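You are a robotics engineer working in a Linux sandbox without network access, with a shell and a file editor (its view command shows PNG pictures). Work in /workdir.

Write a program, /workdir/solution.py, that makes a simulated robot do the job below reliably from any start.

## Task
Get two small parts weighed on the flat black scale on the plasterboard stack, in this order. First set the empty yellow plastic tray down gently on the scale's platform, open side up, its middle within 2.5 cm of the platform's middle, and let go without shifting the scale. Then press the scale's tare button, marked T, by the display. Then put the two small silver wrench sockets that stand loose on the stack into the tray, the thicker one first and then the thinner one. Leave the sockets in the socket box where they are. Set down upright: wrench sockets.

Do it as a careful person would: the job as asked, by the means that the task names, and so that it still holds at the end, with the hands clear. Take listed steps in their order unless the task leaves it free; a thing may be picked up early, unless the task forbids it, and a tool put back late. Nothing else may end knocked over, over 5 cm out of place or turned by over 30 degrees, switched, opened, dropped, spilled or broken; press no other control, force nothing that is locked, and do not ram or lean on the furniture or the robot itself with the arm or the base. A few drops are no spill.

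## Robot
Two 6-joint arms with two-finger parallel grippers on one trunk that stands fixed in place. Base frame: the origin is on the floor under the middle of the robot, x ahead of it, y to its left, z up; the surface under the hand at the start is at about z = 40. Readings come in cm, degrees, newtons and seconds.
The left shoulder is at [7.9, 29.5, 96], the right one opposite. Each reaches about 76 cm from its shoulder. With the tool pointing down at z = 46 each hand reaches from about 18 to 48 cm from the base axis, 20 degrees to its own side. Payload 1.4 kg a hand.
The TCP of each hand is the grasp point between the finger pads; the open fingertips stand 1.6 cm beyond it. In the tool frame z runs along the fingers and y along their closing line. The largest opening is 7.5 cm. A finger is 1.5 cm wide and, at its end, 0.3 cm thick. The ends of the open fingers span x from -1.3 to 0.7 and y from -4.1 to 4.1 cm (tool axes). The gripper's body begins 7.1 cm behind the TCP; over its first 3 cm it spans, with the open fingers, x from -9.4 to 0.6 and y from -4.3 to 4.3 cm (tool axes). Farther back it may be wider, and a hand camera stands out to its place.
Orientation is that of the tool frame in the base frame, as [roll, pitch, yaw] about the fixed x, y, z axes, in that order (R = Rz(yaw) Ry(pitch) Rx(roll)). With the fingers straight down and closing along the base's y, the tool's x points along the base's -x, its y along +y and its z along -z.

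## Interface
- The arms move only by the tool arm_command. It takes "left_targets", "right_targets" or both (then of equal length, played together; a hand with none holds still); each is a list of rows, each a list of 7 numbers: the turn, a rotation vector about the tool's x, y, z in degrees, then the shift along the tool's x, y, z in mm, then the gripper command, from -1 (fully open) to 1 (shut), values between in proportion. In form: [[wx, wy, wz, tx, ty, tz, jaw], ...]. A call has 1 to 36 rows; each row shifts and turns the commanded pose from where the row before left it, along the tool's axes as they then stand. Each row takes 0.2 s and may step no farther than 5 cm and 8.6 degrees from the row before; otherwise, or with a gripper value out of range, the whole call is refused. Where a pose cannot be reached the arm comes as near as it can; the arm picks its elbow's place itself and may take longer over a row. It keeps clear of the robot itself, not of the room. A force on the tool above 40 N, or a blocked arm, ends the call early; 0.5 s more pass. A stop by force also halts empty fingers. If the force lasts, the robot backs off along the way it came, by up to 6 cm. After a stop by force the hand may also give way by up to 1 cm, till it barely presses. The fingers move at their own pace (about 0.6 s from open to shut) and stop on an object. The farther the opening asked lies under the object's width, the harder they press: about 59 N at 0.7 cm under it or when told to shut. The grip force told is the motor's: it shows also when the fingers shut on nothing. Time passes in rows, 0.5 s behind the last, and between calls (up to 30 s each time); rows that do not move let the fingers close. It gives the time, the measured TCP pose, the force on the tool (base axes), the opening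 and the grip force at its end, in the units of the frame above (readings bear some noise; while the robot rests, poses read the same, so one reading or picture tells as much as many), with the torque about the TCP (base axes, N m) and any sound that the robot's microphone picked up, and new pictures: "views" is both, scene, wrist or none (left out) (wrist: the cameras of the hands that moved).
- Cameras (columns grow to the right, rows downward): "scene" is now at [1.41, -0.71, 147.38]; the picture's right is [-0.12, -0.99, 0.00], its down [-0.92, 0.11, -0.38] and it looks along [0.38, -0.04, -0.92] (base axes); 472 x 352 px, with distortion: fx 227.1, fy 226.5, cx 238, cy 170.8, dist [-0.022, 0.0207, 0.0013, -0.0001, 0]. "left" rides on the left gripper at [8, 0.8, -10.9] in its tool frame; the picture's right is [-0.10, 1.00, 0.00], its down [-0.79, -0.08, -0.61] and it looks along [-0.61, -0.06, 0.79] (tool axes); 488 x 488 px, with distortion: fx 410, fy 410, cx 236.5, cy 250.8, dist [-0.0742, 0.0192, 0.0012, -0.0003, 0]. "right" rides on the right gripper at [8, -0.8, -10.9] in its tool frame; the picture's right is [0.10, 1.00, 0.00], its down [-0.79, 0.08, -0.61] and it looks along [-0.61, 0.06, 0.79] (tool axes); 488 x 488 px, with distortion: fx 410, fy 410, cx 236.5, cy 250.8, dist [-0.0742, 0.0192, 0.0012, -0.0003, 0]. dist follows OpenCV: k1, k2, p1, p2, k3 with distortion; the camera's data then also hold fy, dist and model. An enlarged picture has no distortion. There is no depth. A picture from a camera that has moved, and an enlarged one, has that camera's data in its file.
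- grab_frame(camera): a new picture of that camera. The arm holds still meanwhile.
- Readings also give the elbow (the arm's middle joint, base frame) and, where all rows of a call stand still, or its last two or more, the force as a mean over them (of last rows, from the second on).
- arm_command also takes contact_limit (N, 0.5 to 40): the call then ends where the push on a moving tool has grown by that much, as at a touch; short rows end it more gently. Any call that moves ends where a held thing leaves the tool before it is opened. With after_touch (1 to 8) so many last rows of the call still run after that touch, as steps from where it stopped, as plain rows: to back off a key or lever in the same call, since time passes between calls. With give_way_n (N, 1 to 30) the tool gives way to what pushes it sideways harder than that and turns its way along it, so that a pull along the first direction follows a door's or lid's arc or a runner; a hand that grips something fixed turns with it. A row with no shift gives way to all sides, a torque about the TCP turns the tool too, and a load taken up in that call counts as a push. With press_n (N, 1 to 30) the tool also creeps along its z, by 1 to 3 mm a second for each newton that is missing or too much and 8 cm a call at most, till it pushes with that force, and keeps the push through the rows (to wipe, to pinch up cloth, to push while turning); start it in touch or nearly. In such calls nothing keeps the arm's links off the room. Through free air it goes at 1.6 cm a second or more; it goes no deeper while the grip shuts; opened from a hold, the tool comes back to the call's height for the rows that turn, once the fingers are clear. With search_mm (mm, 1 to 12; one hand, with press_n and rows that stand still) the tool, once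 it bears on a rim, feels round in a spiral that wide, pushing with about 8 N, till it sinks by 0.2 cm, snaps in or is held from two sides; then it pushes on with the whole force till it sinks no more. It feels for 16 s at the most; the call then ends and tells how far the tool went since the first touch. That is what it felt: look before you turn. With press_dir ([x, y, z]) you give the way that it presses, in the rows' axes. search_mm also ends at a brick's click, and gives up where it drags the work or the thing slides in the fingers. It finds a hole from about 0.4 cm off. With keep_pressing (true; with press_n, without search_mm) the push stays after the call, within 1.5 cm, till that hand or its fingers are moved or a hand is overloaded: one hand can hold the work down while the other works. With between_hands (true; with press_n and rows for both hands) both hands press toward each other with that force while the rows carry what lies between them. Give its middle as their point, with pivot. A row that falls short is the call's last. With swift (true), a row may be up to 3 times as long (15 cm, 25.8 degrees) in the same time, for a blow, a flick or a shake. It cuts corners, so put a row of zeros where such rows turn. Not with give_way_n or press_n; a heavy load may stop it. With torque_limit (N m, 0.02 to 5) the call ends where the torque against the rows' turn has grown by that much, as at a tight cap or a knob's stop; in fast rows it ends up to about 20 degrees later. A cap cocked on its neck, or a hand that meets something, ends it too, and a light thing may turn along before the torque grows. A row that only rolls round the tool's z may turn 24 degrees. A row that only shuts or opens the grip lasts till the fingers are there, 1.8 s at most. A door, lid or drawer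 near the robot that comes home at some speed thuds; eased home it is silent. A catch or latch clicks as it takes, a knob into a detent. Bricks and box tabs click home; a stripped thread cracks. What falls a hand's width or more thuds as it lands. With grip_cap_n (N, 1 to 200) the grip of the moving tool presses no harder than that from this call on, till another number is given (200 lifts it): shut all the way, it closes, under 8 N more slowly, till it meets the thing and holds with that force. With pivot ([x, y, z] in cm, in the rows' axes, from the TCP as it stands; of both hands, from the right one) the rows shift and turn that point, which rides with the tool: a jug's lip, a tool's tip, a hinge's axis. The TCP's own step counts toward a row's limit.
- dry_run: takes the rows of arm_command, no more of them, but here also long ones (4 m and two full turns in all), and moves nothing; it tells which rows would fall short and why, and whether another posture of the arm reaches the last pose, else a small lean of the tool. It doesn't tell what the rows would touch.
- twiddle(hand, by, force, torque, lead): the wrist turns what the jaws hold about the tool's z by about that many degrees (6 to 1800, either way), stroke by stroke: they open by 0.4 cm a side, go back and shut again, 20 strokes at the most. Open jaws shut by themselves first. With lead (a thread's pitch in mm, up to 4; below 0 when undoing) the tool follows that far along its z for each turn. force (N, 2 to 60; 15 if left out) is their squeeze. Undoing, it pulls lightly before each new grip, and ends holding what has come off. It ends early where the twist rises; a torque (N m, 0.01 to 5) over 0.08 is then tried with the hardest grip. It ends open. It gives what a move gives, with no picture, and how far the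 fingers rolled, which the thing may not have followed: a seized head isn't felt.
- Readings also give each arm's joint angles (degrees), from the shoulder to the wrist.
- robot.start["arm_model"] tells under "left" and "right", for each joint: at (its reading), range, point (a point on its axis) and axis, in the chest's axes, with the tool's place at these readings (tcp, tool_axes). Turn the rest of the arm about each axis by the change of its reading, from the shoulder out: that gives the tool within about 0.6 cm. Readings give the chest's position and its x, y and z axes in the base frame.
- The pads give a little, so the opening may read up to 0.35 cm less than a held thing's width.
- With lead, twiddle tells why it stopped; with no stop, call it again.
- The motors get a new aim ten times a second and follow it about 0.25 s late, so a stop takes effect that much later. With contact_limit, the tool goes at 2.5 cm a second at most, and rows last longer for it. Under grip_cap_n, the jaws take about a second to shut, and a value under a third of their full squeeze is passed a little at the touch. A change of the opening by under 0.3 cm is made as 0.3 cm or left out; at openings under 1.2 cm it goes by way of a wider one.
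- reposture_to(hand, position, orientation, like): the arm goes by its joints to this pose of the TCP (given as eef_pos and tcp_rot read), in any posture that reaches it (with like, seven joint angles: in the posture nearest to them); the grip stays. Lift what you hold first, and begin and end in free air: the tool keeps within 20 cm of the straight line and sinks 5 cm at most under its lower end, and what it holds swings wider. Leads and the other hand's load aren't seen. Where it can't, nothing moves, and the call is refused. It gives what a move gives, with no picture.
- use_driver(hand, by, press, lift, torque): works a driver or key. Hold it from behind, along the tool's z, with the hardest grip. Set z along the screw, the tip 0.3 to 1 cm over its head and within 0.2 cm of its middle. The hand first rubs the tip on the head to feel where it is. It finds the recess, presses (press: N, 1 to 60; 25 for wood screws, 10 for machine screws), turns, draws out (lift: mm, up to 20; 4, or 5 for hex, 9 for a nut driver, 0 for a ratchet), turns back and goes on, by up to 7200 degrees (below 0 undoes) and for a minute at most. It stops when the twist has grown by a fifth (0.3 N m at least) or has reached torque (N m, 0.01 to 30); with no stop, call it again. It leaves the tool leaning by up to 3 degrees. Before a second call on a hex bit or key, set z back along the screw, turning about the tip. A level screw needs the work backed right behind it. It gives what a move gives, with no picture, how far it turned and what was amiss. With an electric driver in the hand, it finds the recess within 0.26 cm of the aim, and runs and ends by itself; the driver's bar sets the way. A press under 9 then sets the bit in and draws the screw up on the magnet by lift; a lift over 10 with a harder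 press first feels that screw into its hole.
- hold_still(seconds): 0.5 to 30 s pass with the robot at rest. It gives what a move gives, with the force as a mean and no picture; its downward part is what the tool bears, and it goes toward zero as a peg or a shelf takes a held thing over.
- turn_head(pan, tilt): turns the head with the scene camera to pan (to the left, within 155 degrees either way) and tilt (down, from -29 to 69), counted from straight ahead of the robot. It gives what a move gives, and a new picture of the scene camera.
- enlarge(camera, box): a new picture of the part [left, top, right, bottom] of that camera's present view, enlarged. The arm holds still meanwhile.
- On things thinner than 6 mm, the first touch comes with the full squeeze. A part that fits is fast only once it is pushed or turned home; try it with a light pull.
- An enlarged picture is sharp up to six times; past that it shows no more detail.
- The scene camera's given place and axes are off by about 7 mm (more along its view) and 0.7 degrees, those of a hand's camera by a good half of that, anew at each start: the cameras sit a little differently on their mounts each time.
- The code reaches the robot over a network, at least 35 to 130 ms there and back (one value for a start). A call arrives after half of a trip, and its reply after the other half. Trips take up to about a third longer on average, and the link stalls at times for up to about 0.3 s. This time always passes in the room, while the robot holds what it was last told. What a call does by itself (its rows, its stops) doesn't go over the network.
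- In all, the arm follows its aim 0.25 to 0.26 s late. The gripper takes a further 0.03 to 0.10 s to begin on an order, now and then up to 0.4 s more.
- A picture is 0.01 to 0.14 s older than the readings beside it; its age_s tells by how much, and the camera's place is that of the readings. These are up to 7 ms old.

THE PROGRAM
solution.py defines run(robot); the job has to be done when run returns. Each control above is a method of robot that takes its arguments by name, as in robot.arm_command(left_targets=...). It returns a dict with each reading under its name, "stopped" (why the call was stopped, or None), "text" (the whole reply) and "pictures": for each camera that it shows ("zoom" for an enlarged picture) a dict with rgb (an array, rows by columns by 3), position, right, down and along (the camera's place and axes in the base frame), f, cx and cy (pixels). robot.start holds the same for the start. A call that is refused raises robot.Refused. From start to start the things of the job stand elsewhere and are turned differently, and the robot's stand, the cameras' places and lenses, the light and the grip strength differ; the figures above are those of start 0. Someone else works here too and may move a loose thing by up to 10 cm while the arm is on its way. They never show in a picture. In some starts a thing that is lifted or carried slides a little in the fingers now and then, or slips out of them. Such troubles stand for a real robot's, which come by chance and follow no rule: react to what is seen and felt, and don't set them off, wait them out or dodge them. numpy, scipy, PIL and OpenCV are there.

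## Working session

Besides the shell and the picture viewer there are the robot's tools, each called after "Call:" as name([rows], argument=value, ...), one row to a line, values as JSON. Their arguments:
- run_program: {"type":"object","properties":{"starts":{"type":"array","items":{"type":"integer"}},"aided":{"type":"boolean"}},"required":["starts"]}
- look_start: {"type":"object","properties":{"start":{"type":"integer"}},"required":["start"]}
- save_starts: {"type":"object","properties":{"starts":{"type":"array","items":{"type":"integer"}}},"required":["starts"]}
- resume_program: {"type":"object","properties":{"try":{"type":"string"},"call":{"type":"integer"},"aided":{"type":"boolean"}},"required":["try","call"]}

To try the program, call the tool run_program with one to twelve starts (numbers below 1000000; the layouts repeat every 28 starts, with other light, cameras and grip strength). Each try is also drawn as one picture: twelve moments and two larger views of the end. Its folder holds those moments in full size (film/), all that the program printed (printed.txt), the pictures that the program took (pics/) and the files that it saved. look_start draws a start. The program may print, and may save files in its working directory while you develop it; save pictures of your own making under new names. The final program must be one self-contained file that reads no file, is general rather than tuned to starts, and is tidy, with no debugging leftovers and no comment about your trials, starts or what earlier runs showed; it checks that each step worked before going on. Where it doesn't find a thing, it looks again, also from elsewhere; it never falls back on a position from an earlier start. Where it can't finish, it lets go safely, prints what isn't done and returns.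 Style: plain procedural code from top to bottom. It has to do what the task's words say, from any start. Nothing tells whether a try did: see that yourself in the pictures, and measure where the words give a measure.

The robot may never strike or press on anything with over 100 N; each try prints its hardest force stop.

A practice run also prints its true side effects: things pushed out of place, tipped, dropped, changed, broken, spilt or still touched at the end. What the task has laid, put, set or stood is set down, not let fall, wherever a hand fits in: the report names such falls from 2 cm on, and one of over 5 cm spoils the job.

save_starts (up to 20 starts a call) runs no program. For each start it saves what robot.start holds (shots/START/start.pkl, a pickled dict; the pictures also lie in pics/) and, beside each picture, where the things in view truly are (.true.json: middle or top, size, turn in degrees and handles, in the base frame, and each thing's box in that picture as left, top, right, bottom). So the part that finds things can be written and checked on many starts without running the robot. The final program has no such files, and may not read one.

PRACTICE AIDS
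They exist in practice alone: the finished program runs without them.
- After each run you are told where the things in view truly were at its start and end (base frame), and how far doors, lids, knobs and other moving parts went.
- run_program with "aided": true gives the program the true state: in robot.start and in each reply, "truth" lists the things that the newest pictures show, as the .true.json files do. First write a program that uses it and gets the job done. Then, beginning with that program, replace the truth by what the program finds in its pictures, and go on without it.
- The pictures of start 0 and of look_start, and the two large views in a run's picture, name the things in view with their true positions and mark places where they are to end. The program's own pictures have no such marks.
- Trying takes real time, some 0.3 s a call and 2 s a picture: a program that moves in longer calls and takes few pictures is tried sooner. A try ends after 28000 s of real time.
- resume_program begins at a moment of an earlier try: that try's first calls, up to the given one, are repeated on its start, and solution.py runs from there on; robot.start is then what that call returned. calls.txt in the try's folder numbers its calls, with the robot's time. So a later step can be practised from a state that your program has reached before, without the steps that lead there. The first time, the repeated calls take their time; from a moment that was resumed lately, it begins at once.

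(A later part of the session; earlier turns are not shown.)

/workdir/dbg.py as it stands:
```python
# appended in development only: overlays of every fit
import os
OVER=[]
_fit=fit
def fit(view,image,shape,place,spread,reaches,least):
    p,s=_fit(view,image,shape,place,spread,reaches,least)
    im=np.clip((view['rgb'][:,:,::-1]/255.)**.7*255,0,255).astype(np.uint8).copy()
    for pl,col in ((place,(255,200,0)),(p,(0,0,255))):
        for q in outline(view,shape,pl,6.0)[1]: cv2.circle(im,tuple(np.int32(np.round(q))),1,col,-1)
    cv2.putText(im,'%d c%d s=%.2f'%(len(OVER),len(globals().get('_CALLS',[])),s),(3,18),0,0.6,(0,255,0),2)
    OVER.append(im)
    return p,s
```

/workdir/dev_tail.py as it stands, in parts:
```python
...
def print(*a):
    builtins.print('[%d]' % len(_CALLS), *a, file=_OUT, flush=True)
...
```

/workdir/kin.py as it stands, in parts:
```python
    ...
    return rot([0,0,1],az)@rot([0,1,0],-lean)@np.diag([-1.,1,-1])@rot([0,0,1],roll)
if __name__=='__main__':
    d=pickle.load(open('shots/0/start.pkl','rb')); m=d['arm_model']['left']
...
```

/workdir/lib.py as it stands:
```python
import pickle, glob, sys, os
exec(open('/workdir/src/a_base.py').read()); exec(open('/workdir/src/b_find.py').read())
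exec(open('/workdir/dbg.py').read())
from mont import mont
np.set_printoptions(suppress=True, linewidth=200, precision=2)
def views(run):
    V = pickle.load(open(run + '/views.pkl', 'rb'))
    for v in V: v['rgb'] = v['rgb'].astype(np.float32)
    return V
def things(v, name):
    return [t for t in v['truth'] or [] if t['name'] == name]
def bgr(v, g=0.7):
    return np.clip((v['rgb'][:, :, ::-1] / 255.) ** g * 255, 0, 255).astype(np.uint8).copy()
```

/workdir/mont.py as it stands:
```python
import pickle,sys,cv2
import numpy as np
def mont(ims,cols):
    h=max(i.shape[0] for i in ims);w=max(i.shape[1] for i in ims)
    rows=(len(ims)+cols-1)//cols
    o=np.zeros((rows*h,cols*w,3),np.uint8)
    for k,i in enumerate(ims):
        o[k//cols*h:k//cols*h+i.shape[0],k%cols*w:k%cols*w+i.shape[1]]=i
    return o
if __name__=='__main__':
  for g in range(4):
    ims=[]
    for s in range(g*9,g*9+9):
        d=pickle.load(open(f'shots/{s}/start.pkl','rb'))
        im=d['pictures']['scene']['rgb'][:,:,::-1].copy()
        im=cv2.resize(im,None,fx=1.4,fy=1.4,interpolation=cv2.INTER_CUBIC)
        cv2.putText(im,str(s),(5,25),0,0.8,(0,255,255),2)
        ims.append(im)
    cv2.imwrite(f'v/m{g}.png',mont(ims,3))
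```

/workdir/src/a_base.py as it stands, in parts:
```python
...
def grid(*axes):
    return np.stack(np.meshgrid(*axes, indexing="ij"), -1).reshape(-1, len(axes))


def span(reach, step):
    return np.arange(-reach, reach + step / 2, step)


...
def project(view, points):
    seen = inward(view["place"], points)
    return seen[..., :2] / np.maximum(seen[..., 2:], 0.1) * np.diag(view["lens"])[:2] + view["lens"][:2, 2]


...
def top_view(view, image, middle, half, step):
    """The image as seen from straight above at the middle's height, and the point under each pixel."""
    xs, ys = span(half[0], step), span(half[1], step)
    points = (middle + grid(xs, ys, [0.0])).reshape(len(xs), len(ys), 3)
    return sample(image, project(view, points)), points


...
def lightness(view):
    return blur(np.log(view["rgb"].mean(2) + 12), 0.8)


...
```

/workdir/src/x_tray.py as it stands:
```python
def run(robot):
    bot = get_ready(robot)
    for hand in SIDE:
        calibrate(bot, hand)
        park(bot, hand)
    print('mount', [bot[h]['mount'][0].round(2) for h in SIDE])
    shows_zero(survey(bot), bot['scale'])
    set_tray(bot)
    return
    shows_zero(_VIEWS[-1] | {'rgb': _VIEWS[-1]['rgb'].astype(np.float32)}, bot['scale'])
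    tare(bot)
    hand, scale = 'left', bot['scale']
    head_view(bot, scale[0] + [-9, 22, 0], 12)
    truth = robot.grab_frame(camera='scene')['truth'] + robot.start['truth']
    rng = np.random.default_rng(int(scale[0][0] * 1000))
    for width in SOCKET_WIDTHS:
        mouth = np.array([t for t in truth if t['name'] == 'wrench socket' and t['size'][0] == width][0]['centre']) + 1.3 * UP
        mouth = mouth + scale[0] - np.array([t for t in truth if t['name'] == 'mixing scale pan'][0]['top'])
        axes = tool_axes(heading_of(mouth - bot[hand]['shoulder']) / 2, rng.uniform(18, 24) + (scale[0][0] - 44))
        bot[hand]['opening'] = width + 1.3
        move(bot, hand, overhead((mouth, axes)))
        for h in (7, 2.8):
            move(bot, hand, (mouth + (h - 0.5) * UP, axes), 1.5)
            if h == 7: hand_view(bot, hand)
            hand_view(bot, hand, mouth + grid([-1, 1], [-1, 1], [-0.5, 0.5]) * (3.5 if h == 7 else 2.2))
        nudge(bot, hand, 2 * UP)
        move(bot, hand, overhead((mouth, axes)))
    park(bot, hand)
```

View /workdir/v/a.png

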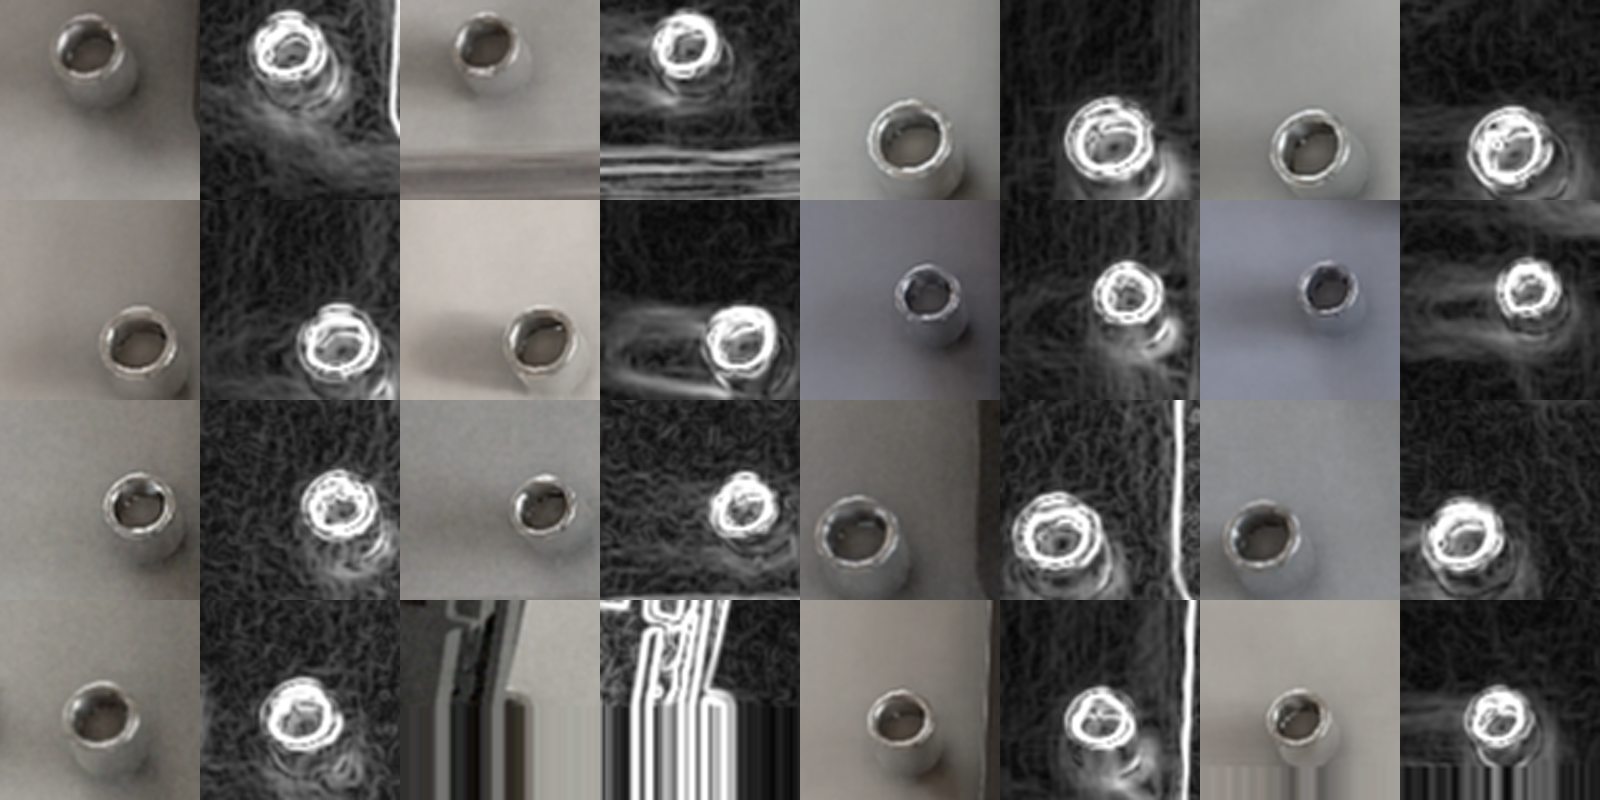

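```bash
cd /workdir && cat > t_head.py <<'E'
from lib import *
def spot_holes(view, middle, half, height, least=0.4):
    top, points = top_view(view, lightness(view), np.r_[middle[:2], height], half, 0.08)
    slopes = np.array(np.gradient(top)) / 0.08
    slopes /= np.linalg.norm(slopes, axis=0) + 0.8
    offsets = grid(span(2, 0.08), span(2, 0.08)).T.reshape(2, 51, 51) + 1e-6
    distance = np.linalg.norm(offsets, axis=0)
    radii = np.arange(0.6, 1.3, 0.04)
    scores = []
    for radius in radii:
        ring = np.exp(-((distance - radius) / 0.06) ** 2)
        scores.append(sum(cv2.filter2D(slope, -1, offset / distance * ring / ring.sum()) for slope, offset in zip(slopes, offsets)))
    scores = np.array(scores)
    best = scores.max(0)
    found = []
    for row, column in np.argwhere((best == cv2.dilate(best, np.ones((25, 25)))) & (best > least)):
        profile = scores[:, row, column]
        weights = np.maximum(profile - 0.7 * profile.max(), 0)
        d = np.linalg.norm(points - points[row, column], axis=2)
        found.append((points[row, column], 2 * weights @ radii / weights.sum(), best[row, column], top[(d>1.0)&(d<1.2)].mean()-top[(d>1.5)&(d<1.9)].mean(), top[d<0.7].mean()-top[(d>1.5)&(d<1.9)].mean()))
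    return found
if __name__=='__main__':
  import time
  for run in sorted(glob.glob('runs/0*_start*'))[-16:]:
    if not os.path.exists(run+'/views.pkl'): continue
    V=[v for v in views(run) if v['cam']=='scene' and 'half' in v]
    seen=set()
    for v in V:
        h=np.max(v['half']); key=(h,tuple(np.round(v['middle'][:2]/8)))
        if key in seen: continue
        seen.add(key)
        T=things(v,'wrench socket'); t0=time.time()
        F=spot_holes(v,v['middle'],np.array([1.2,1.6])*h if h<20 else v['half'],42.6,0.3)
        out=[]
        for c,w,s,rim,hole in F:
            px=project(v,c)
            if not (0<px[0]<472 and 0<px[1]<351): continue
            m=[t for t in T if np.linalg.norm(np.array(t['centre'][:2])-c[:2])<3]
            out.append('%s w%.2f s%.2f r%.2f h%.2f'%(m[0]['size'][0] if m else 'FALSE%s'%c[:2].round(),w,s,rim,hole))
        print(run[5:],v['call'],h,len(T),'%.1fs'%(time.time()-t0),' | '.join(out))
E
python t_head.py 2>&1 | cut -c1-260 | grep -v "s $"
```

```text
007_start0 8 46.800000000000004 2 2.2s FALSE[25. 41.] w1.34 s0.31 r-0.04 h-0.29 | FALSE[ 26. -36.] w1.26 s0.31 r0.01 h-0.24 | FALSE[ 26. -42.] w1.28 s0.37 r-0.04 h-0.34 | FALSE[ 27. -40.] w1.26 s0.38 r0.00 h-0.34 | FALSE[29. 21.] w1.56 s0.32 r-0.07 h-0.33 | FA
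007_start0 9 15 2 0.6s FALSE[41. -5.] w1.25 s0.34 r-0.16 h-0.48 | 2.6 w1.70 s0.31 r0.07 h-0.07 | FALSE[43. 15.] w1.84 s0.33 r-0.14 h-0.40 | FALSE[43. -6.] w1.23 s0.30 r-0.07 h-0.29 | 2.6 w1.70 s0.77 r0.00 h-1.00 | FALSE[44. 13.] w1.80 s0.33 r-0.11 h-0.41 | FAL
007_start0 11 15 2 0.5s FALSE[ 44. -18.] w1.38 s0.38 r-0.12 h-0.43 | FALSE[ 46. -34.] w1.23 s0.30 r-0.01 h-0.22 | FALSE[ 47. -38.] w2.15 s0.34 r-0.11 h-0.29 | FALSE[ 51. -18.] w1.53 s0.31 r-0.06 h-0.25 | FALSE[ 54. -18.] w1.42 s0.32 r-0.04 h-0.20 | FALSE[ 55. 
007_start0 23 17 2 0.9s FALSE[ 41. -46.] w1.52 s0.38 r-0.08 h-0.58 | FALSE[ 42. -44.] w1.26 s0.41 r-0.15 h-0.61 | FALSE[ 43. -44.] w1.42 s0.37 r-0.04 h-0.52 | FALSE[ 43. -46.] w1.25 s0.38 r-0.05 h-0.56 | FALSE[ 44. -38.] w1.75 s0.31 r0.17 h0.03 | FALSE[ 45. -4
007_start0 25 17 2 1.1s FALSE[40.  7.] w1.26 s0.30 r-0.11 h-0.32 | FALSE[ 42. -15.] w1.23 s0.43 r-0.08 h-0.50 | FALSE[42. 14.] w1.30 s0.31 r0.13 h0.05 | FALSE[ 42. -16.] w1.29 s0.41 r-0.08 h-0.53 | FALSE[43.  6.] w1.25 s0.31 r-0.09 h-0.41 | FALSE[43.  7.] w1.2
009_start0 8 46.800000000000004 2 1.9s FALSE[ 27. -40.] w1.24 s0.34 r-0.02 h-0.33 | FALSE[ 27. -42.] w1.25 s0.42 r0.02 h-0.31 | FALSE[28. 34.] w1.37 s0.32 r-0.04 h-0.22 | FALSE[ 31. -21.] w1.46 s0.31 r-0.09 h-0.29 | 2.3 w1.48 s0.73 r-0.00 h-1.04 | FALSE[38. 41
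009_start0 9 15 2 0.6s FALSE[41. 14.] w2.53 s0.30 r-0.29 h-0.28 | FALSE[41. -5.] w1.97 s0.33 r-0.22 h-0.51 | FALSE[43. 15.] w1.58 s0.32 r-0.12 h-0.35 | FALSE[43. -6.] w1.24 s0.34 r-0.06 h-0.31 | 2.6 w1.70 s0.77 r0.03 h-0.96 | FALSE[44. 13.] w1.76 s0.34 r-0.10 
009_start0 11 15 2 0.5s FALSE[ 44. -18.] w1.35 s0.34 r-0.13 h-0.42 | FALSE[ 47. -38.] w2.49 s0.34 r-0.28 h-0.32 | FALSE[ 49. -18.] w1.59 s0.31 r-0.04 h-0.24 | FALSE[ 50. -18.] w1.69 s0.31 r-0.06 h-0.26 | FALSE[ 56. -18.] w1.38 s0.35 r-0.06 h-0.27 | FALSE[ 57. 
009_start0 22 17 2 0.9s FALSE[ 42. -46.] w1.23 s0.37 r-0.07 h-0.50 | FALSE[ 42. -44.] w1.82 s0.40 r-0.20 h-0.73 | FALSE[ 44. -46.] w1.26 s0.38 r-0.09 h-0.61 | FALSE[ 44. -44.] w1.25 s0.40 r-0.02 h-0.40 | FALSE[ 45. -20.] w1.25 s0.35 r0.01 h-0.05 | FALSE[ 46. -
009_start0 24 17 2 1.1s FALSE[ 39. -14.] w1.82 s0.50 r-0.25 h-0.91 | FALSE[40. 14.] w1.26 s0.32 r-0.10 h-0.35 | FALSE[41.  6.] w1.96 s0.43 r-0.33 h-0.73 | FALSE[41.  7.] w1.84 s0.43 r-0.26 h-0.68 | FALSE[41. 15.] w1.26 s0.31 r-0.13 h-0.35 | FALSE[41. -2.] w2.1
009_start0 37 5 2 0.1s FALSE[43. 12.] w1.41 s0.42 r-0.12 h-0.73 | FALSE[44. 12.] w2.08 s0.41 r-0.37 h-0.80 | FALSE[44. 15.] w2.09 s0.37 r-0.29 h-0.50 | 2.6 w1.93 s0.59 r0.25 h-0.72 | FALSE[46. 15.] w1.25 s0.50 r-0.05 h-0.42 | FALSE[46. 12.] w1.23 s0.35 r0.08 h
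009_start0 38 17 2 0.8s FALSE[25. 31.] w1.24 s0.31 r-0.00 h-0.13 | FALSE[28. 36.] w1.26 s0.32 r-0.03 h-0.23 | FALSE[29. 31.] w1.38 s0.34 r-0.03 h-0.24 | FALSE[29. 25.] w1.39 s0.32 r0.03 h-0.17 | FALSE[29. 20.] w1.35 s0.33 r-0.04 h-0.26 | FALSE[30. 13.] w1.34 s
011_start10 8 46.800000000000004 2 1.8s FALSE[ 27. -39.] w1.59 s0.35 r-0.05 h-0.38 | FALSE[27. 30.] w1.30 s0.43 r0.02 h-0.29 | FALSE[ 29. -35.] w1.73 s0.32 r-0.11 h-0.38 | FALSE[ 29. -39.] w1.35 s0.41 r-0.12 h-0.53 | FALSE[ 29. -41.] w1.33 s0.34 r-0.06 h-0.32 
011_start10 9 15 2 0.5s 2.3 w1.27 s0.35 r-0.02 h-0.03 | 2.3 w1.64 s0.79 r0.07 h-0.91 | FALSE[45. 14.] w2.49 s0.33 r-0.35 h-0.31 | FALSE[49. 25.] w1.29 s0.36 r-0.05 h-0.28 | 2.6 w1.83 s0.43 r-0.05 h-0.37 | FALSE[51. 15.] w1.26 s0.41 r-0.10 h-0.46 | 2.6 w1.81 s0
011_start10 11 15 2 0.5s FALSE[ 50. -18.] w2.49 s0.31 r-0.15 h-0.20 | FALSE[51. -5.] w1.81 s0.37 r-0.00 h-0.41 | FALSE[ 52. -18.] w1.25 s0.30 r0.03 h0.04 | FALSE[54. -5.] w1.82 s0.43 r0.06 h-0.44 | FALSE[61. -4.] w1.38 s0.31 r-0.15 h-0.53 | FALSE[ 62. -16.] w1
011_start10 22 17 2 0.8s FALSE[ 42. -41.] w1.29 s0.40 r-0.09 h-0.59 | FALSE[ 43. -42.] w1.58 s0.36 r-0.13 h-0.65 | FALSE[ 45. -41.] w1.30 s0.43 r0.00 h-0.41 | FALSE[ 45. -42.] w1.88 s0.32 r-0.22 h-0.53 | FALSE[ 47. -42.] w1.47 s0.36 r-0.05 h-0.60 | FALSE[ 48. 
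011_start10 24 17 2 1.0s FALSE[ 39. -15.] w1.62 s0.54 r-0.15 h-0.90 | FALSE[ 41. -15.] w1.66 s0.47 r-0.17 h-0.85 | FALSE[ 42. -15.] w1.27 s0.44 r-0.01 h-0.62 | FALSE[ 45. -15.] w1.29 s0.44 r-0.11 h-0.77 | FALSE[45.  6.] w2.47 s0.37 r-0.45 h-0.44 | FALSE[46. -1
011_start10 37 5 2 0.1s FALSE[49. 13.] w1.54 s0.41 r0.02 h-0.59 | 2.6 w1.81 s0.48 r-0.08 h-0.43 | FALSE[50. 15.] w1.27 s0.40 r-0.03 h-0.36 | FALSE[51. 13.] w1.23 s0.66 r0.35 h-0.17 | 2.6 w1.80 s0.75 r0.20 h-0.75 | FALSE[52. 13.] w1.29 s0.59 r0.07 h-0.40 | FALS
011_start10 38 17 2 0.8s FALSE[27. 30.] w1.25 s0.36 r0.02 h-0.24 | FALSE[27. 25.] w1.43 s0.34 r0.15 h-0.07 | FALSE[27. 22.] w1.27 s0.33 r0.14 h-0.03 | FALSE[34. 32.] w1.43 s0.31 r-0.07 h-0.26 | FALSE[34. 24.] w1.50 s0.30 r-0.03 h-0.25 | FALSE[34.  6.] w1.45 s0
011_start10 39 8 2 0.3s FALSE[46.  6.] w1.49 s0.33 r-0.22 h-0.68 | FALSE[46.  4.] w1.52 s0.32 r-0.17 h-0.63 | FALSE[46.  9.] w1.49 s0.34 r-0.20 h-0.67 | FALSE[46. 11.] w1.54 s0.35 r-0.11 h-0.53 | FALSE[47. 12.] w1.22 s0.37 r-0.07 h-0.41 | FALSE[48. 15.] w1.44 
011_start10 40 8 2 0.2s FALSE[32. 18.] w1.39 s0.30 r-0.02 h-0.13 | FALSE[34. 21.] w1.39 s0.31 r0.00 h-0.14 | FALSE[34. 12.] w1.51 s0.33 r-0.03 h-0.29 | 2.3 w1.58 s0.78 r0.05 h-0.91 | FALSE[46.  7.] w1.29 s0.31 r-0.21 h-0.57 | FALSE[46. 10.] w1.26 s0.32 r-0.11 
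011_start3 8 46.800000000000004 2 1.8s FALSE[ 26. -35.] w1.26 s0.31 r0.05 h-0.06 | 2.3 w1.56 s0.75 r0.10 h-0.83 | FALSE[32. 41.] w2.09 s0.37 r-0.19 h-0.38 | FALSE[36. 39.] w2.08 s0.30 r-0.18 h-0.39 | FALSE[ 39. -17.] w1.55 s0.31 r-0.01 h-0.21 | FALSE[39. 17.] 
011_start3 9 15 2 0.5s FALSE[39. 18.] w1.61 s0.46 r-0.10 h-0.38 | 2.6 w1.80 s0.74 r0.14 h-0.63 | FALSE[41. 15.] w1.23 s0.37 r-0.13 h-0.50 | FALSE[41. -6.] w1.79 s0.31 r-0.01 h-0.31 | FALSE[41. 13.] w1.25 s0.74 r0.52 h-0.04 | FALSE[43. 13.] w1.37 s0.65 r0.46 h-
011_start3 11 15 2 0.4s FALSE[ 40. -17.] w1.35 s0.33 r0.02 h-0.11 | FALSE[ 50. -35.] w1.28 s0.32 r-0.10 h-0.38 | FALSE[ 52. -35.] w1.75 s0.40 r-0.22 h-0.62 | FALSE[ 52. -17.] w2.39 s0.34 r-0.14 h-0.21 | FALSE[ 53. -36.] w1.28 s0.42 r-0.04 h-0.41
011_start3 22 17 2 0.6s FALSE[39. 17.] w1.58 s0.45 r-0.08 h-0.37 | 2.6 w1.80 s0.76 r0.12 h-0.65 | FALSE[41. 15.] w1.26 s0.38 r-0.11 h-0.47 | FALSE[41. 13.] w1.25 s0.74 r0.56 h-0.05 | FALSE[42. -6.] w1.89 s0.35 r0.05 h-0.36 | FALSE[43. 15.] w1.26 s0.41 r0.03 h-
012_start1 8 46.800000000000004 2 1.5s FALSE[ 33. -23.] w1.42 s0.31 r-0.05 h-0.24 | 2.3 w1.50 s0.71 r0.02 h-0.95 | FALSE[43.  1.] w2.01 s0.32 r-0.19 h-0.49 | FALSE[44. 20.] w2.46 s0.35 r-0.35 h-0.38 | 2.6 w1.66 s0.66 r0.09 h-0.66 | FALSE[47. -7.] w2.22 s0.33 r
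012_start1 9 15 2 0.6s 2.3 w1.62 s0.74 r0.03 h-0.97 | FALSE[43. 20.] w2.48 s0.31 r-0.33 h-0.30 | FALSE[43.  1.] w2.36 s0.32 r-0.33 h-0.44 | 2.6 w1.29 s0.37 r-0.08 h-0.31 | FALSE[46.  0.] w1.25 s0.32 r-0.05 h-0.29 | 2.6 w1.76 s0.76 r0.21 h-0.74 | FALSE[46. -7.]
012_start1 10 17 2 0.7s 2.3 w1.58 s0.77 r0.02 h-0.99 | FALSE[43.  1.] w2.09 s0.31 r-0.25 h-0.47 | FALSE[43. 20.] w2.49 s0.30 r-0.31 h-0.29 | 2.6 w1.36 s0.32 r-0.09 h-0.32 | 2.6 w1.76 s0.75 r0.19 h-0.71 | FALSE[46. -7.] w1.30 s0.37 r-0.10 h-0.44 | FALSE[47. -2.
012_start1 12 15 2 0.5s FALSE[43.  1.] w2.28 s0.32 r-0.28 h-0.47 | FALSE[46. -7.] w1.60 s0.34 r-0.17 h-0.49 | FALSE[ 48. -22.] w1.25 s0.32 r-0.05 h-0.35 | FALSE[ 48. -24.] w1.32 s0.31 r-0.04 h-0.37 | FALSE[ 48. -27.] w1.75 s0.44 r-0.07 h-0.56 | FALSE[49.  1.] 
012_start1 21 15 2 0.5s FALSE[51.  1.] w1.83 s0.42 r0.04 h-0.50 | FALSE[53. -8.] w1.26 s0.37 r-0.11 h-0.44 | FALSE[54. -3.] w1.40 s0.37 r-0.06 h-0.32 | FALSE[ 55. -10.] w1.66 s0.32 r0.21 h0.10 | FALSE[ 55. -23.] w1.29 s0.32 r-0.03 h-0.35 | FALSE[ 56. -28.] w1.
012_start1 32 17 2 0.8s FALSE[43.  0.] w1.28 s0.33 r-0.05 h-0.35 | FALSE[ 44. -32.] w1.25 s0.45 r-0.05 h-0.51 | FALSE[ 46. -34.] w1.31 s0.44 r-0.11 h-0.70 | FALSE[ 47. -32.] w1.26 s0.56 r-0.02 h-0.56 | FALSE[ 49. -33.] w1.37 s0.41 r-0.03 h-0.59 | FALSE[49.  0.
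012_start1 34 17 2 1.0s FALSE[36. -9.] w1.45 s0.48 r-0.10 h-0.72 | FALSE[ 37. -10.] w1.26 s0.48 r-0.22 h-0.76 | FALSE[40. -9.] w1.26 s0.47 r0.06 h-0.64 | FALSE[42. -9.] w1.26 s0.46 r-0.12 h-0.82 | FALSE[43.  1.] w1.46 s0.30 r-0.10 h-0.43 | FALSE[43. 20.] w2.49
012_start1 49 46.800000000000004 2 2.5s FALSE[ 21. -54.] w1.61 s0.34 r-0.19 h-0.59 | FALSE[ 21. -74.] w1.33 s0.37 r0.19 h0.01 | FALSE[ 21. -50.] w1.25 s0.44 r-0.09 h-0.35 | FALSE[ 23. -53.] w1.30 s0.40 r0.05 h-0.22 | FALSE[ 27. -58.] w1.38 s0.32 r-0.07 h-0.35 
012_start1 51 46.800000000000004 2 2.4s FALSE[28. 59.] w2.13 s0.36 r-0.24 h-0.51 | FALSE[28. 62.] w1.26 s0.45 r0.04 h-0.36 | FALSE[30. 61.] w1.35 s0.31 r0.11 h-0.07 | FALSE[30. 64.] w1.42 s0.35 r-0.10 h-0.46 | 2.3 w1.52 s0.68 r-0.05 h-0.94 | FALSE[37. 73.] w1.
012_start1 53 46.800000000000004 2 1.6s FALSE[44.  1.] w2.37 s0.43 r-0.48 h-0.60 | FALSE[45. 18.] w1.45 s0.38 r-0.08 h-0.40 | FALSE[45. 11.] w1.37 s0.35 r-0.11 h-0.44 | FALSE[45. 15.] w1.37 s0.30 r-0.11 h-0.40 | FALSE[45.  5.] w1.36 s0.32 r-0.09 h-0.40 | FALSE
012_start1 120 12 2 0.4s FALSE[31. 38.] w1.43 s0.31 r-0.04 h-0.22 | FALSE[32. 31.] w1.35 s0.32 r-0.06 h-0.26 | FALSE[32. 21.] w1.29 s0.30 r-0.04 h-0.20 | FALSE[32. 12.] w1.34 s0.30 r-0.04 h-0.21 | 2.3 w1.64 s0.75 r0.04 h-0.95 | FALSE[42. 46.] w1.99 s0.36 r-0.1
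012_start13 8 46.800000000000004 2 2.3s FALSE[25. 28.] w1.30 s0.30 r0.03 h-0.18 | FALSE[ 27. -37.] w1.27 s0.35 r-0.02 h-0.28 | FALSE[ 27. -41.] w1.28 s0.57 r-0.09 h-0.71 | FALSE[ 27. -39.] w1.33 s0.41 r0.01 h-0.40 | FALSE[ 27. -43.] w1.29 s0.38 r-0.04 h-0.33 |
012_start13 9 15 2 0.5s FALSE[41. 13.] w1.35 s0.32 r-0.14 h-0.38 | FALSE[41. -7.] w1.26 s0.33 r-0.09 h-0.39 | FALSE[45. 16.] w1.70 s0.40 r0.03 h-0.26 | FALSE[47. 14.] w1.24 s0.43 r-0.10 h-0.40 | 2.6 w1.78 s0.77 r0.24 h-0.61 | FALSE[47. -6.] w1.77 s0.38 r-0.02 
012_start13 10 17 2 0.7s FALSE[41. -6.] w1.79 s0.30 r-0.16 h-0.42 | FALSE[45. 17.] w1.60 s0.42 r-0.02 h-0.23 | FALSE[46. 14.] w1.25 s0.39 r0.03 h-0.28 | 2.6 w1.81 s0.77 r0.22 h-0.61 | FALSE[47. 12.] w1.26 s0.72 r0.60 h-0.07 | FALSE[48. -6.] w1.85 s0.38 r-0.03 
012_start13 12 15 2 0.4s FALSE[ 53. -21.] w1.23 s0.31 r-0.07 h-0.22 | FALSE[ 59. -40.] w1.35 s0.42 r-0.25 h-0.56 | FALSE[ 61. -41.] w1.83 s0.44 r-0.09 h-0.59
012_start13 23 17 2 0.7s FALSE[ 41. -47.] w1.25 s0.41 r-0.08 h-0.56 | FALSE[ 42. -49.] w1.56 s0.36 r-0.11 h-0.60 | FALSE[ 43. -49.] w1.26 s0.39 r-0.09 h-0.59 | FALSE[ 44. -47.] w1.26 s0.38 r-0.02 h-0.42 | FALSE[ 46. -48.] w1.57 s0.38 r-0.15 h-0.75 | FALSE[ 49.
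012_start13 52 12 2 0.4s FALSE[29. 42.] w1.25 s0.33 r0.04 h-0.16 | FALSE[29. 41.] w1.28 s0.31 r-0.02 h-0.18 | FALSE[29. 40.] w1.29 s0.32 r-0.07 h-0.22 | FALSE[29. 34.] w1.34 s0.31 r-0.05 h-0.21 | FALSE[29. 24.] w1.33 s0.32 r-0.05 h-0.27 | FALSE[30. 22.] w1.41 
012_start18 8 46.800000000000004 2 1.7s FALSE[26. 31.] w1.29 s0.32 r0.02 h-0.15 | FALSE[27. 25.] w1.25 s0.36 r0.12 h-0.04 | FALSE[ 28. -39.] w1.78 s0.35 r-0.12 h-0.48 | FALSE[ 30. -34.] w2.04 s0.42 r-0.29 h-0.68 | FALSE[ 30. -38.] w1.33 s0.43 r-0.13 h-0.59 | F
012_start18 9 15 2 0.5s FALSE[45. 19.] w1.39 s0.39 r-0.13 h-0.42 | FALSE[46. 15.] w1.33 s0.31 r0.11 h-0.01 | 2.6 w1.78 s0.77 r0.24 h-0.69 | FALSE[49. -8.] w1.43 s0.31 r-0.01 h-0.20 | FALSE[49. 14.] w1.33 s0.30 r-0.07 h-0.31 | FALSE[50. -8.] w1.25 s0.30 r-0.01 
012_start18 10 17 2 0.7s 2.3 w1.54 s0.78 r0.06 h-0.93 | FALSE[45. 19.] w1.30 s0.41 r-0.13 h-0.41 | FALSE[46. -5.] w1.24 s0.33 r0.02 h-0.11 | FALSE[46. 15.] w1.25 s0.34 r0.08 h0.03 | 2.6 w1.75 s0.78 r0.24 h-0.72 | FALSE[48. 15.] w2.17 s0.31 r-0.10 h-0.28 | FALS
012_start18 12 15 2 0.4s FALSE[46. -3.] w2.18 s0.31 r-0.18 h-0.32 | FALSE[46. -8.] w1.38 s0.32 r-0.08 h-0.35 | FALSE[ 49. -28.] w2.13 s0.38 r-0.16 h-0.36 | FALSE[50. -8.] w1.25 s0.31 r-0.10 h-0.37 | FALSE[52. -4.] w1.58 s0.33 r0.11 h-0.12 | FALSE[53. -8.] w1.2
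012_start18 23 17 2 0.8s FALSE[ 40. -34.] w1.26 s0.42 r-0.10 h-0.61 | FALSE[ 40. -33.] w1.90 s0.42 r-0.25 h-0.78 | FALSE[ 42. -33.] w1.37 s0.37 r0.03 h-0.34 | FALSE[ 42. -34.] w1.71 s0.42 r-0.20 h-0.73 | FALSE[ 44. -34.] w1.39 s0.45 r-0.05 h-0.74 | FALSE[ 47. 
012_start18 25 17 2 0.9s FALSE[ 40. -13.] w1.90 s0.52 r-0.29 h-0.85 | FALSE[ 42. -14.] w1.59 s0.53 r-0.13 h-0.92 | FALSE[ 44. -13.] w1.26 s0.45 r-0.09 h-0.74 | FALSE[45. 19.] w1.31 s0.35 r-0.11 h-0.33 | FALSE[45.  8.] w2.03 s0.42 r-0.30 h-0.64 | FALSE[45.  5.]
012_start18 52 12 2 0.4s FALSE[33. 40.] w1.31 s0.33 r-0.06 h-0.27 | FALSE[33. 37.] w1.45 s0.31 r-0.07 h-0.27 | FALSE[33. 36.] w1.61 s0.33 r-0.05 h-0.28 | FALSE[33. 32.] w1.47 s0.31 r-0.05 h-0.27 | FALSE[33. 31.] w1.51 s0.31 r-0.06 h-0.28 | FALSE[33. 28.] w1.63
012_start3 8 46.800000000000004 2 1.5s 2.3 w1.55 s0.77 r0.13 h-0.88 | FALSE[32. 41.] w2.14 s0.33 r-0.21 h-0.39 | FALSE[ 39. -17.] w1.57 s0.31 r-0.03 h-0.23 | FALSE[39. 17.] w1.92 s0.37 r-0.09 h-0.38 | FALSE[41. 15.] w1.31 s0.41 r-0.06 h-0.44 | 2.6 w1.77 s0.74 
012_start3 9 15 2 0.4s FALSE[39. 18.] w1.68 s0.45 r-0.10 h-0.44 | 2.6 w1.83 s0.75 r0.19 h-0.69 | FALSE[41. 15.] w1.26 s0.40 r-0.13 h-0.51 | FALSE[41. -6.] w1.79 s0.32 r0.00 h-0.30 | FALSE[41. 13.] w1.25 s0.72 r0.54 h-0.03 | FALSE[43. 13.] w1.38 s0.62 r0.45 h-0
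012_start3 10 17 2 0.5s FALSE[ 38. -17.] w2.05 s0.30 r-0.07 h-0.22 | FALSE[39. 17.] w1.62 s0.46 r-0.08 h-0.44 | FALSE[ 40. -17.] w1.23 s0.32 r0.04 h-0.05 | 2.6 w1.81 s0.76 r0.16 h-0.64 | FALSE[41. -6.] w1.75 s0.32 r0.00 h-0.28 | FALSE[41. 15.] w1.25 s0.39 r-0.
012_start3 12 15 2 0.4s FALSE[ 38. -17.] w2.11 s0.31 r-0.07 h-0.23 | FALSE[ 40. -17.] w1.50 s0.33 r0.03 h-0.12 | FALSE[ 48. -35.] w1.28 s0.31 r-0.10 h-0.37 | FALSE[ 50. -35.] w1.29 s0.31 r-0.10 h-0.39 | FALSE[ 52. -35.] w1.67 s0.42 r-0.22 h-0.64 | FALSE[ 52. -
012_start3 23 17 2 0.7s FALSE[ 37. -42.] w1.26 s0.39 r-0.10 h-0.55 | FALSE[ 38. -44.] w2.03 s0.39 r-0.24 h-0.62 | FALSE[ 39. -18.] w1.46 s0.31 r0.02 h-0.14 | FALSE[ 40. -42.] w1.51 s0.31 r-0.01 h-0.37 | FALSE[ 40. -43.] w1.74 s0.35 r-0.16 h-0.53 | FALSE[ 41. -
012_start3 52 12 2 0.4s FALSE[28. 27.] w1.47 s0.34 r-0.06 h-0.20 | 2.3 w1.58 s0.75 r0.14 h-0.66 | FALSE[33. 41.] w1.26 s0.36 r-0.12 h-0.43 | FALSE[35.  8.] w1.27 s0.30 r-0.17 h-0.55 | FALSE[35. 10.] w1.24 s0.33 r-0.15 h-0.53 | FALSE[37. 13.] w2.31 s0.33 r-0.31
012_start4 8 46.800000000000004 2 1.8s 2.3 w1.65 s0.74 r-0.09 h-1.00 | FALSE[32. 40.] w2.11 s0.40 r-0.22 h-0.49 | FALSE[35. -6.] w2.01 s0.30 r-0.23 h-0.54 | FALSE[41. 14.] w1.27 s0.37 r-0.13 h-0.47 | FALSE[41. -6.] w1.56 s0.33 r0.07 h-0.25 | FALSE[41. 39.] w2.
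012_start4 9 15 2 0.5s 2.3 w1.27 s0.45 r-0.06 h-0.61 | FALSE[35. -6.] w2.33 s0.31 r-0.35 h-0.48 | FALSE[40. 14.] w1.29 s0.36 r-0.12 h-0.41 | FALSE[41. -6.] w1.67 s0.33 r0.04 h-0.20 | FALSE[41. 12.] w1.25 s0.73 r0.53 h-0.06 | FALSE[ 42. -10.] w2.10 s0.34 r-0.15
012_start4 10 17 2 0.6s 2.3 w1.63 s0.75 r-0.10 h-0.97 | FALSE[35. -5.] w2.42 s0.32 r-0.37 h-0.48 | FALSE[38. 12.] w1.69 s0.30 r-0.08 h-0.38 | FALSE[ 41. -10.] w1.34 s0.34 r-0.09 h-0.44 | FALSE[41. 12.] w1.25 s0.75 r0.56 h-0.14 | FALSE[41. 14.] w1.25 s0.36 r-0.
012_start4 12 15 2 0.4s FALSE[35. -6.] w1.38 s0.32 r-0.15 h-0.54 | FALSE[ 41. -10.] w1.33 s0.36 r-0.09 h-0.44 | FALSE[42. -8.] w1.60 s0.38 r-0.07 h-0.37 | FALSE[42. -6.] w2.43 s0.33 r-0.34 h-0.33 | FALSE[ 44. -29.] w2.44 s0.40 r-0.41 h-0.54 | FALSE[ 48. -10.] 
012_start4 23 17 2 0.8s FALSE[35. -6.] w2.07 s0.31 r-0.25 h-0.51 | FALSE[37. -6.] w1.30 s0.30 r-0.07 h-0.36 | FALSE[ 40. -37.] w1.25 s0.36 r-0.06 h-0.50 | FALSE[ 40. -35.] w2.05 s0.37 r-0.27 h-0.65 | FALSE[ 42. -35.] w1.36 s0.34 r0.01 h-0.34 | FALSE[42. -6.] w
012_start4 50 12 2 0.4s 2.3 w2.37 s0.31 r-0.11 h-0.23 | 2.3 w1.62 s0.76 r-0.08 h-1.01 | FALSE[32. 40.] w1.96 s0.32 r-0.17 h-0.40 | FALSE[33. 39.] w1.93 s0.35 r-0.15 h-0.35 | FALSE[35. 10.] w1.30 s0.30 r-0.10 h-0.37 | FALSE[37. 11.] w1.36 s0.43 r0.01 h-0.41 | F
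012_start6 8 46.800000000000004 2 1.6s FALSE[30. -9.] w1.26 s0.31 r0.07 h-0.08 | FALSE[30. 35.] w1.75 s0.30 r-0.04 h-0.25 | FALSE[ 30. -42.] w1.22 s0.31 r-0.03 h-0.18 | FALSE[31. 22.] w1.37 s0.30 r-0.07 h-0.26 | FALSE[ 31. -47.] w1.26 s0.30 r0.05 h-0.09 | FALS
012_start6 9 15 2 0.5s FALSE[ 32. -17.] w1.62 s0.31 r-0.09 h-0.34 | FALSE[ 32. -14.] w1.44 s0.31 r-0.09 h-0.35 | 2.3 w1.58 s0.78 r0.06 h-0.88 | FALSE[42. -5.] w2.06 s0.32 r-0.21 h-0.45 | FALSE[43. 13.] w1.28 s0.32 r0.07 h0.00 | 2.6 w1.83 s0.34 r0.00 h-0.23 | F
012_start6 10 17 2 0.7s FALSE[ 32. -14.] w1.40 s0.33 r-0.05 h-0.30 | FALSE[ 32. -12.] w1.44 s0.34 r-0.05 h-0.30 | FALSE[ 32. -16.] w1.39 s0.30 r-0.05 h-0.26 | 2.3 w1.57 s0.78 r0.06 h-0.88 | FALSE[43. 13.] w1.23 s0.30 r0.06 h0.05 | 2.6 w1.78 s0.35 r0.00 h-0.21 
012_start6 12 15 2 0.4s FALSE[50. -5.] w1.76 s0.38 r0.05 h-0.41 | FALSE[ 53. -34.] w2.17 s0.34 r-0.13 h-0.26 | FALSE[56. -5.] w1.30 s0.31 r-0.12 h-0.45 | FALSE[ 59. -15.] w1.29 s0.31 r-0.05 h-0.20 | FALSE[ 61. -15.] w1.66 s0.32 r-0.07 h-0.33 | FALSE[ 64. -34.]
012_start6 14 46.800000000000004 2 2.7s FALSE[ 21. -74.] w1.37 s0.31 r0.08 h-0.04 | FALSE[ 21. -53.] w1.30 s0.37 r0.01 h-0.33 | FALSE[ 27. -59.] w1.28 s0.41 r0.02 h-0.33 | FALSE[ 29. -56.] w1.53 s0.31 r0.11 h-0.09 | FALSE[29. -3.] w1.67 s0.32 r0.15 h-0.02 | FA
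012_start6 17 46.800000000000004 2 2.2s FALSE[20. 57.] w1.29 s0.32 r-0.19 h-0.78 | FALSE[25. 77.] w1.28 s0.32 r-0.06 h-0.26 | FALSE[28. 55.] w1.39 s0.39 r-0.14 h-0.48 | FALSE[29. 58.] w1.31 s0.39 r-0.08 h-0.44 | FALSE[31. 13.] w1.90 s0.31 r-0.04 h-0.25 | FALSE
012_start6 19 46.800000000000004 2 1.6s 2.3 w1.69 s0.61 r-0.02 h-1.04 | FALSE[39. 40.] w2.08 s0.36 r-0.18 h-0.42 | FALSE[42. -5.] w2.21 s0.31 r-0.24 h-0.44 | FALSE[46. 25.] w1.30 s0.32 r-0.05 h-0.23 | FALSE[47. 14.] w1.33 s0.37 r0.07 h-0.23 | 2.6 w1.68 s0.73 r
012_start6 32 17 2 0.8s FALSE[ 44. -38.] w1.32 s0.42 r-0.08 h-0.65 | FALSE[ 45. -40.] w1.31 s0.39 r-0.13 h-0.64 | FALSE[ 46. -38.] w1.26 s0.53 r-0.03 h-0.52 | FALSE[ 49. -40.] w1.40 s0.39 r-0.12 h-0.75 | FALSE[49. -5.] w1.82 s0.39 r-0.00 h-0.43 | FALSE[ 50. -4
012_start6 86 12 2 0.4s FALSE[30. 37.] w1.30 s0.32 r-0.04 h-0.21 | FALSE[30. 29.] w1.34 s0.34 r-0.09 h-0.29 | FALSE[30. 27.] w1.37 s0.32 r-0.07 h-0.29 | FALSE[31. 18.] w1.33 s0.31 r-0.05 h-0.24 | 2.3 w1.60 s0.80 r0.06 h-0.87 | FALSE[40. 39.] w1.26 s0.34 r-0.12
013_start1 8 46.800000000000004 2 1.4s 2.3 w1.53 s0.71 r-0.01 h-0.98 | FALSE[43.  1.] w1.98 s0.33 r-0.19 h-0.50 | FALSE[44. 20.] w2.47 s0.35 r-0.35 h-0.38 | 2.6 w1.57 s0.63 r0.13 h-0.58 | FALSE[47. -7.] w2.21 s0.32 r-0.21 h-0.43 | FALSE[48. 21.] w1.45 s0.37 r-
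013_start1 9 15 2 0.5s 2.3 w1.57 s0.75 r0.03 h-1.00 | FALSE[43. 20.] w2.49 s0.30 r-0.32 h-0.29 | FALSE[43.  1.] w2.37 s0.32 r-0.33 h-0.44 | 2.6 w1.31 s0.35 r-0.08 h-0.28 | FALSE[44. 19.] w1.22 s0.32 r0.10 h0.06 | FALSE[46.  0.] w1.25 s0.32 r-0.05 h-0.30 | 2.6 
013_start1 10 17 2 0.6s 2.3 w1.59 s0.76 r0.04 h-0.97 | FALSE[43.  1.] w2.06 s0.31 r-0.23 h-0.49 | FALSE[43. 20.] w2.48 s0.31 r-0.30 h-0.29 | 2.6 w1.32 s0.32 r-0.07 h-0.29 | FALSE[45. 21.] w1.51 s0.31 r-0.11 h-0.32 | 2.6 w1.77 s0.75 r0.18 h-0.70 | FALSE[46. -7.
013_start1 12 15 2 0.4s FALSE[43.  1.] w2.26 s0.32 r-0.28 h-0.47 | FALSE[46. -7.] w1.57 s0.35 r-0.17 h-0.52 | FALSE[48. -7.] w1.44 s0.31 r-0.05 h-0.31 | FALSE[ 48. -22.] w1.25 s0.31 r-0.04 h-0.32 | FALSE[ 49. -27.] w2.12 s0.44 r-0.23 h-0.59 | FALSE[49.  1.] w1
013_start1 24 17 2 0.8s FALSE[ 39. -31.] w1.25 s0.44 r-0.05 h-0.56 | FALSE[ 42. -31.] w1.25 s0.59 r0.00 h-0.53 | FALSE[43.  1.] w1.26 s0.32 r-0.12 h-0.43 | FALSE[ 44. -32.] w1.33 s0.47 r-0.10 h-0.75 | FALSE[45.  0.] w1.26 s0.30 r-0.06 h-0.31 | FALSE[ 47. -33.]
013_start1 27 17 2 0.8s FALSE[38. -9.] w1.50 s0.49 r-0.12 h-0.78 | FALSE[41. -9.] w1.70 s0.45 r-0.32 h-1.02 | FALSE[43. -9.] w1.25 s0.47 r-0.12 h-0.82 | FALSE[44. 11.] w1.28 s0.36 r-0.07 h-0.39 | FALSE[44. 19.] w1.24 s0.31 r0.10 h0.05 | FALSE[44.  8.] w1.35 s0
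013_start1 51 46.800000000000004 2 2.4s FALSE[ 21. -54.] w1.61 s0.38 r-0.18 h-0.61 | FALSE[ 21. -58.] w1.27 s0.33 r-0.15 h-0.49 | FALSE[ 21. -50.] w1.28 s0.50 r-0.07 h-0.38 | FALSE[ 21. -74.] w1.40 s0.39 r0.20 h-0.11 | FALSE[ 22. -55.] w1.74 s0.34 r-0.09 h-0.3
013_start1 53 46.800000000000004 2 2.3s FALSE[28. 60.] w1.55 s0.38 r-0.14 h-0.53 | FALSE[28. 62.] w1.29 s0.45 r-0.00 h-0.44 | FALSE[30. 64.] w1.65 s0.32 r-0.11 h-0.42 | 2.3 w1.55 s0.70 r-0.07 h-0.97 | FALSE[37. 73.] w1.40 s0.52 r-0.07 h-0.59 | FALSE[38. 57.] w
013_start1 55 46.800000000000004 2 1.6s FALSE[44.  1.] w1.85 s0.40 r-0.21 h-0.63 | FALSE[45. 14.] w1.39 s0.34 r-0.11 h-0.42 | FALSE[45. 16.] w1.35 s0.32 r-0.10 h-0.36 | FALSE[45.  5.] w1.45 s0.32 r-0.11 h-0.42 | FALSE[45. 11.] w1.42 s0.32 r-0.13 h-0.42 | FALSE
013_start13 8 46.800000000000004 2 2.3s FALSE[ 27. -37.] w1.24 s0.36 r-0.07 h-0.35 | FALSE[ 27. -38.] w1.30 s0.38 r-0.04 h-0.35 | FALSE[ 27. -44.] w1.27 s0.45 r0.00 h-0.32 | FALSE[ 27. -41.] w1.30 s0.51 r-0.03 h-0.55 | FALSE[27. 11.] w1.23 s0.37 r0.09 h-0.02 |
013_start13 9 15 2 0.5s FALSE[41. 13.] w1.24 s0.32 r-0.13 h-0.33 | FALSE[41. -6.] w1.30 s0.33 r-0.15 h-0.43 | FALSE[44. -7.] w1.24 s0.31 r-0.06 h-0.30 | FALSE[45. 11.] w1.88 s0.30 r-0.11 h-0.33 | FALSE[45. 16.] w1.65 s0.41 r0.01 h-0.28 | FALSE[47. 14.] w1.25 s
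013_start13 10 17 2 0.7s FALSE[41. -6.] w1.25 s0.32 r-0.15 h-0.41 | FALSE[44. -7.] w1.37 s0.31 r-0.06 h-0.33 | FALSE[44. 13.] w2.37 s0.31 r-0.17 h-0.22 | FALSE[45. 16.] w1.64 s0.39 r-0.00 h-0.24 | FALSE[47. 14.] w1.25 s0.40 r-0.11 h-0.39 | 2.6 w1.81 s0.72 r0.2
013_start13 12 15 2 0.4s FALSE[ 53. -21.] w1.27 s0.31 r-0.08 h-0.25 | FALSE[ 57. -40.] w1.48 s0.31 r-0.12 h-0.36 | FALSE[ 61. -41.] w1.78 s0.44 r-0.08 h-0.57
013_start13 24 17 2 0.8s FALSE[ 42. -48.] w1.75 s0.41 r-0.18 h-0.71 | FALSE[ 42. -49.] w1.74 s0.38 r-0.13 h-0.59 | FALSE[ 44. -50.] w1.25 s0.37 r-0.06 h-0.56 | FALSE[ 44. -48.] w1.35 s0.43 r-0.01 h-0.47 | FALSE[ 46. -49.] w1.57 s0.36 r-0.08 h-0.66 | FALSE[ 47.
013_start4 8 46.800000000000004 2 1.9s 2.3 w1.59 s0.80 r-0.08 h-1.26 | FALSE[33. 39.] w2.00 s0.37 r-0.19 h-0.45 | FALSE[35. -6.] w2.00 s0.32 r-0.22 h-0.54 | FALSE[40. 14.] w1.35 s0.36 r0.04 h-0.29 | FALSE[41. 39.] w1.90 s0.31 r-0.11 h-0.32 | FALSE[41. -6.] w1.
013_start4 9 15 2 0.5s 2.3 w1.26 s0.47 r-0.07 h-0.68 | FALSE[35. -6.] w1.23 s0.31 r-0.13 h-0.46 | FALSE[41. -6.] w1.76 s0.31 r0.05 h-0.20 | FALSE[41. 14.] w1.24 s0.36 r-0.16 h-0.50 | FALSE[41. 12.] w1.24 s0.74 r0.56 h-0.09 | FALSE[ 41. -10.] w1.43 s0.37 r-0.10
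013_start4 10 17 2 0.6s 2.3 w1.63 s0.77 r-0.09 h-1.00 | FALSE[35. -6.] w2.37 s0.31 r-0.35 h-0.49 | FALSE[41. 12.] w1.25 s0.77 r0.60 h-0.16 | FALSE[41. 14.] w1.26 s0.37 r-0.14 h-0.49 | FALSE[ 42. -10.] w2.04 s0.38 r-0.16 h-0.42 | FALSE[42. -8.] w1.26 s0.37 r-0.
013_start4 12 15 2 0.4s FALSE[35. -6.] w2.30 s0.31 r-0.34 h-0.49 | FALSE[41. -6.] w1.70 s0.31 r0.03 h-0.20 | FALSE[ 42. -10.] w2.02 s0.36 r-0.15 h-0.38 | FALSE[42. -8.] w1.50 s0.37 r-0.06 h-0.34 | FALSE[42. -6.] w2.34 s0.31 r-0.28 h-0.29 | FALSE[ 43. -10.] w1.
013_start4 24 17 2 0.8s FALSE[ 35. -38.] w1.25 s0.37 r-0.08 h-0.57 | FALSE[ 35. -37.] w2.03 s0.37 r-0.27 h-0.69 | FALSE[ 37. -36.] w1.42 s0.35 r-0.01 h-0.43 | FALSE[ 37. -38.] w1.30 s0.37 r-0.19 h-0.62 | FALSE[37. -6.] w1.51 s0.31 r-0.09 h-0.33 | FALSE[ 39. -3
```

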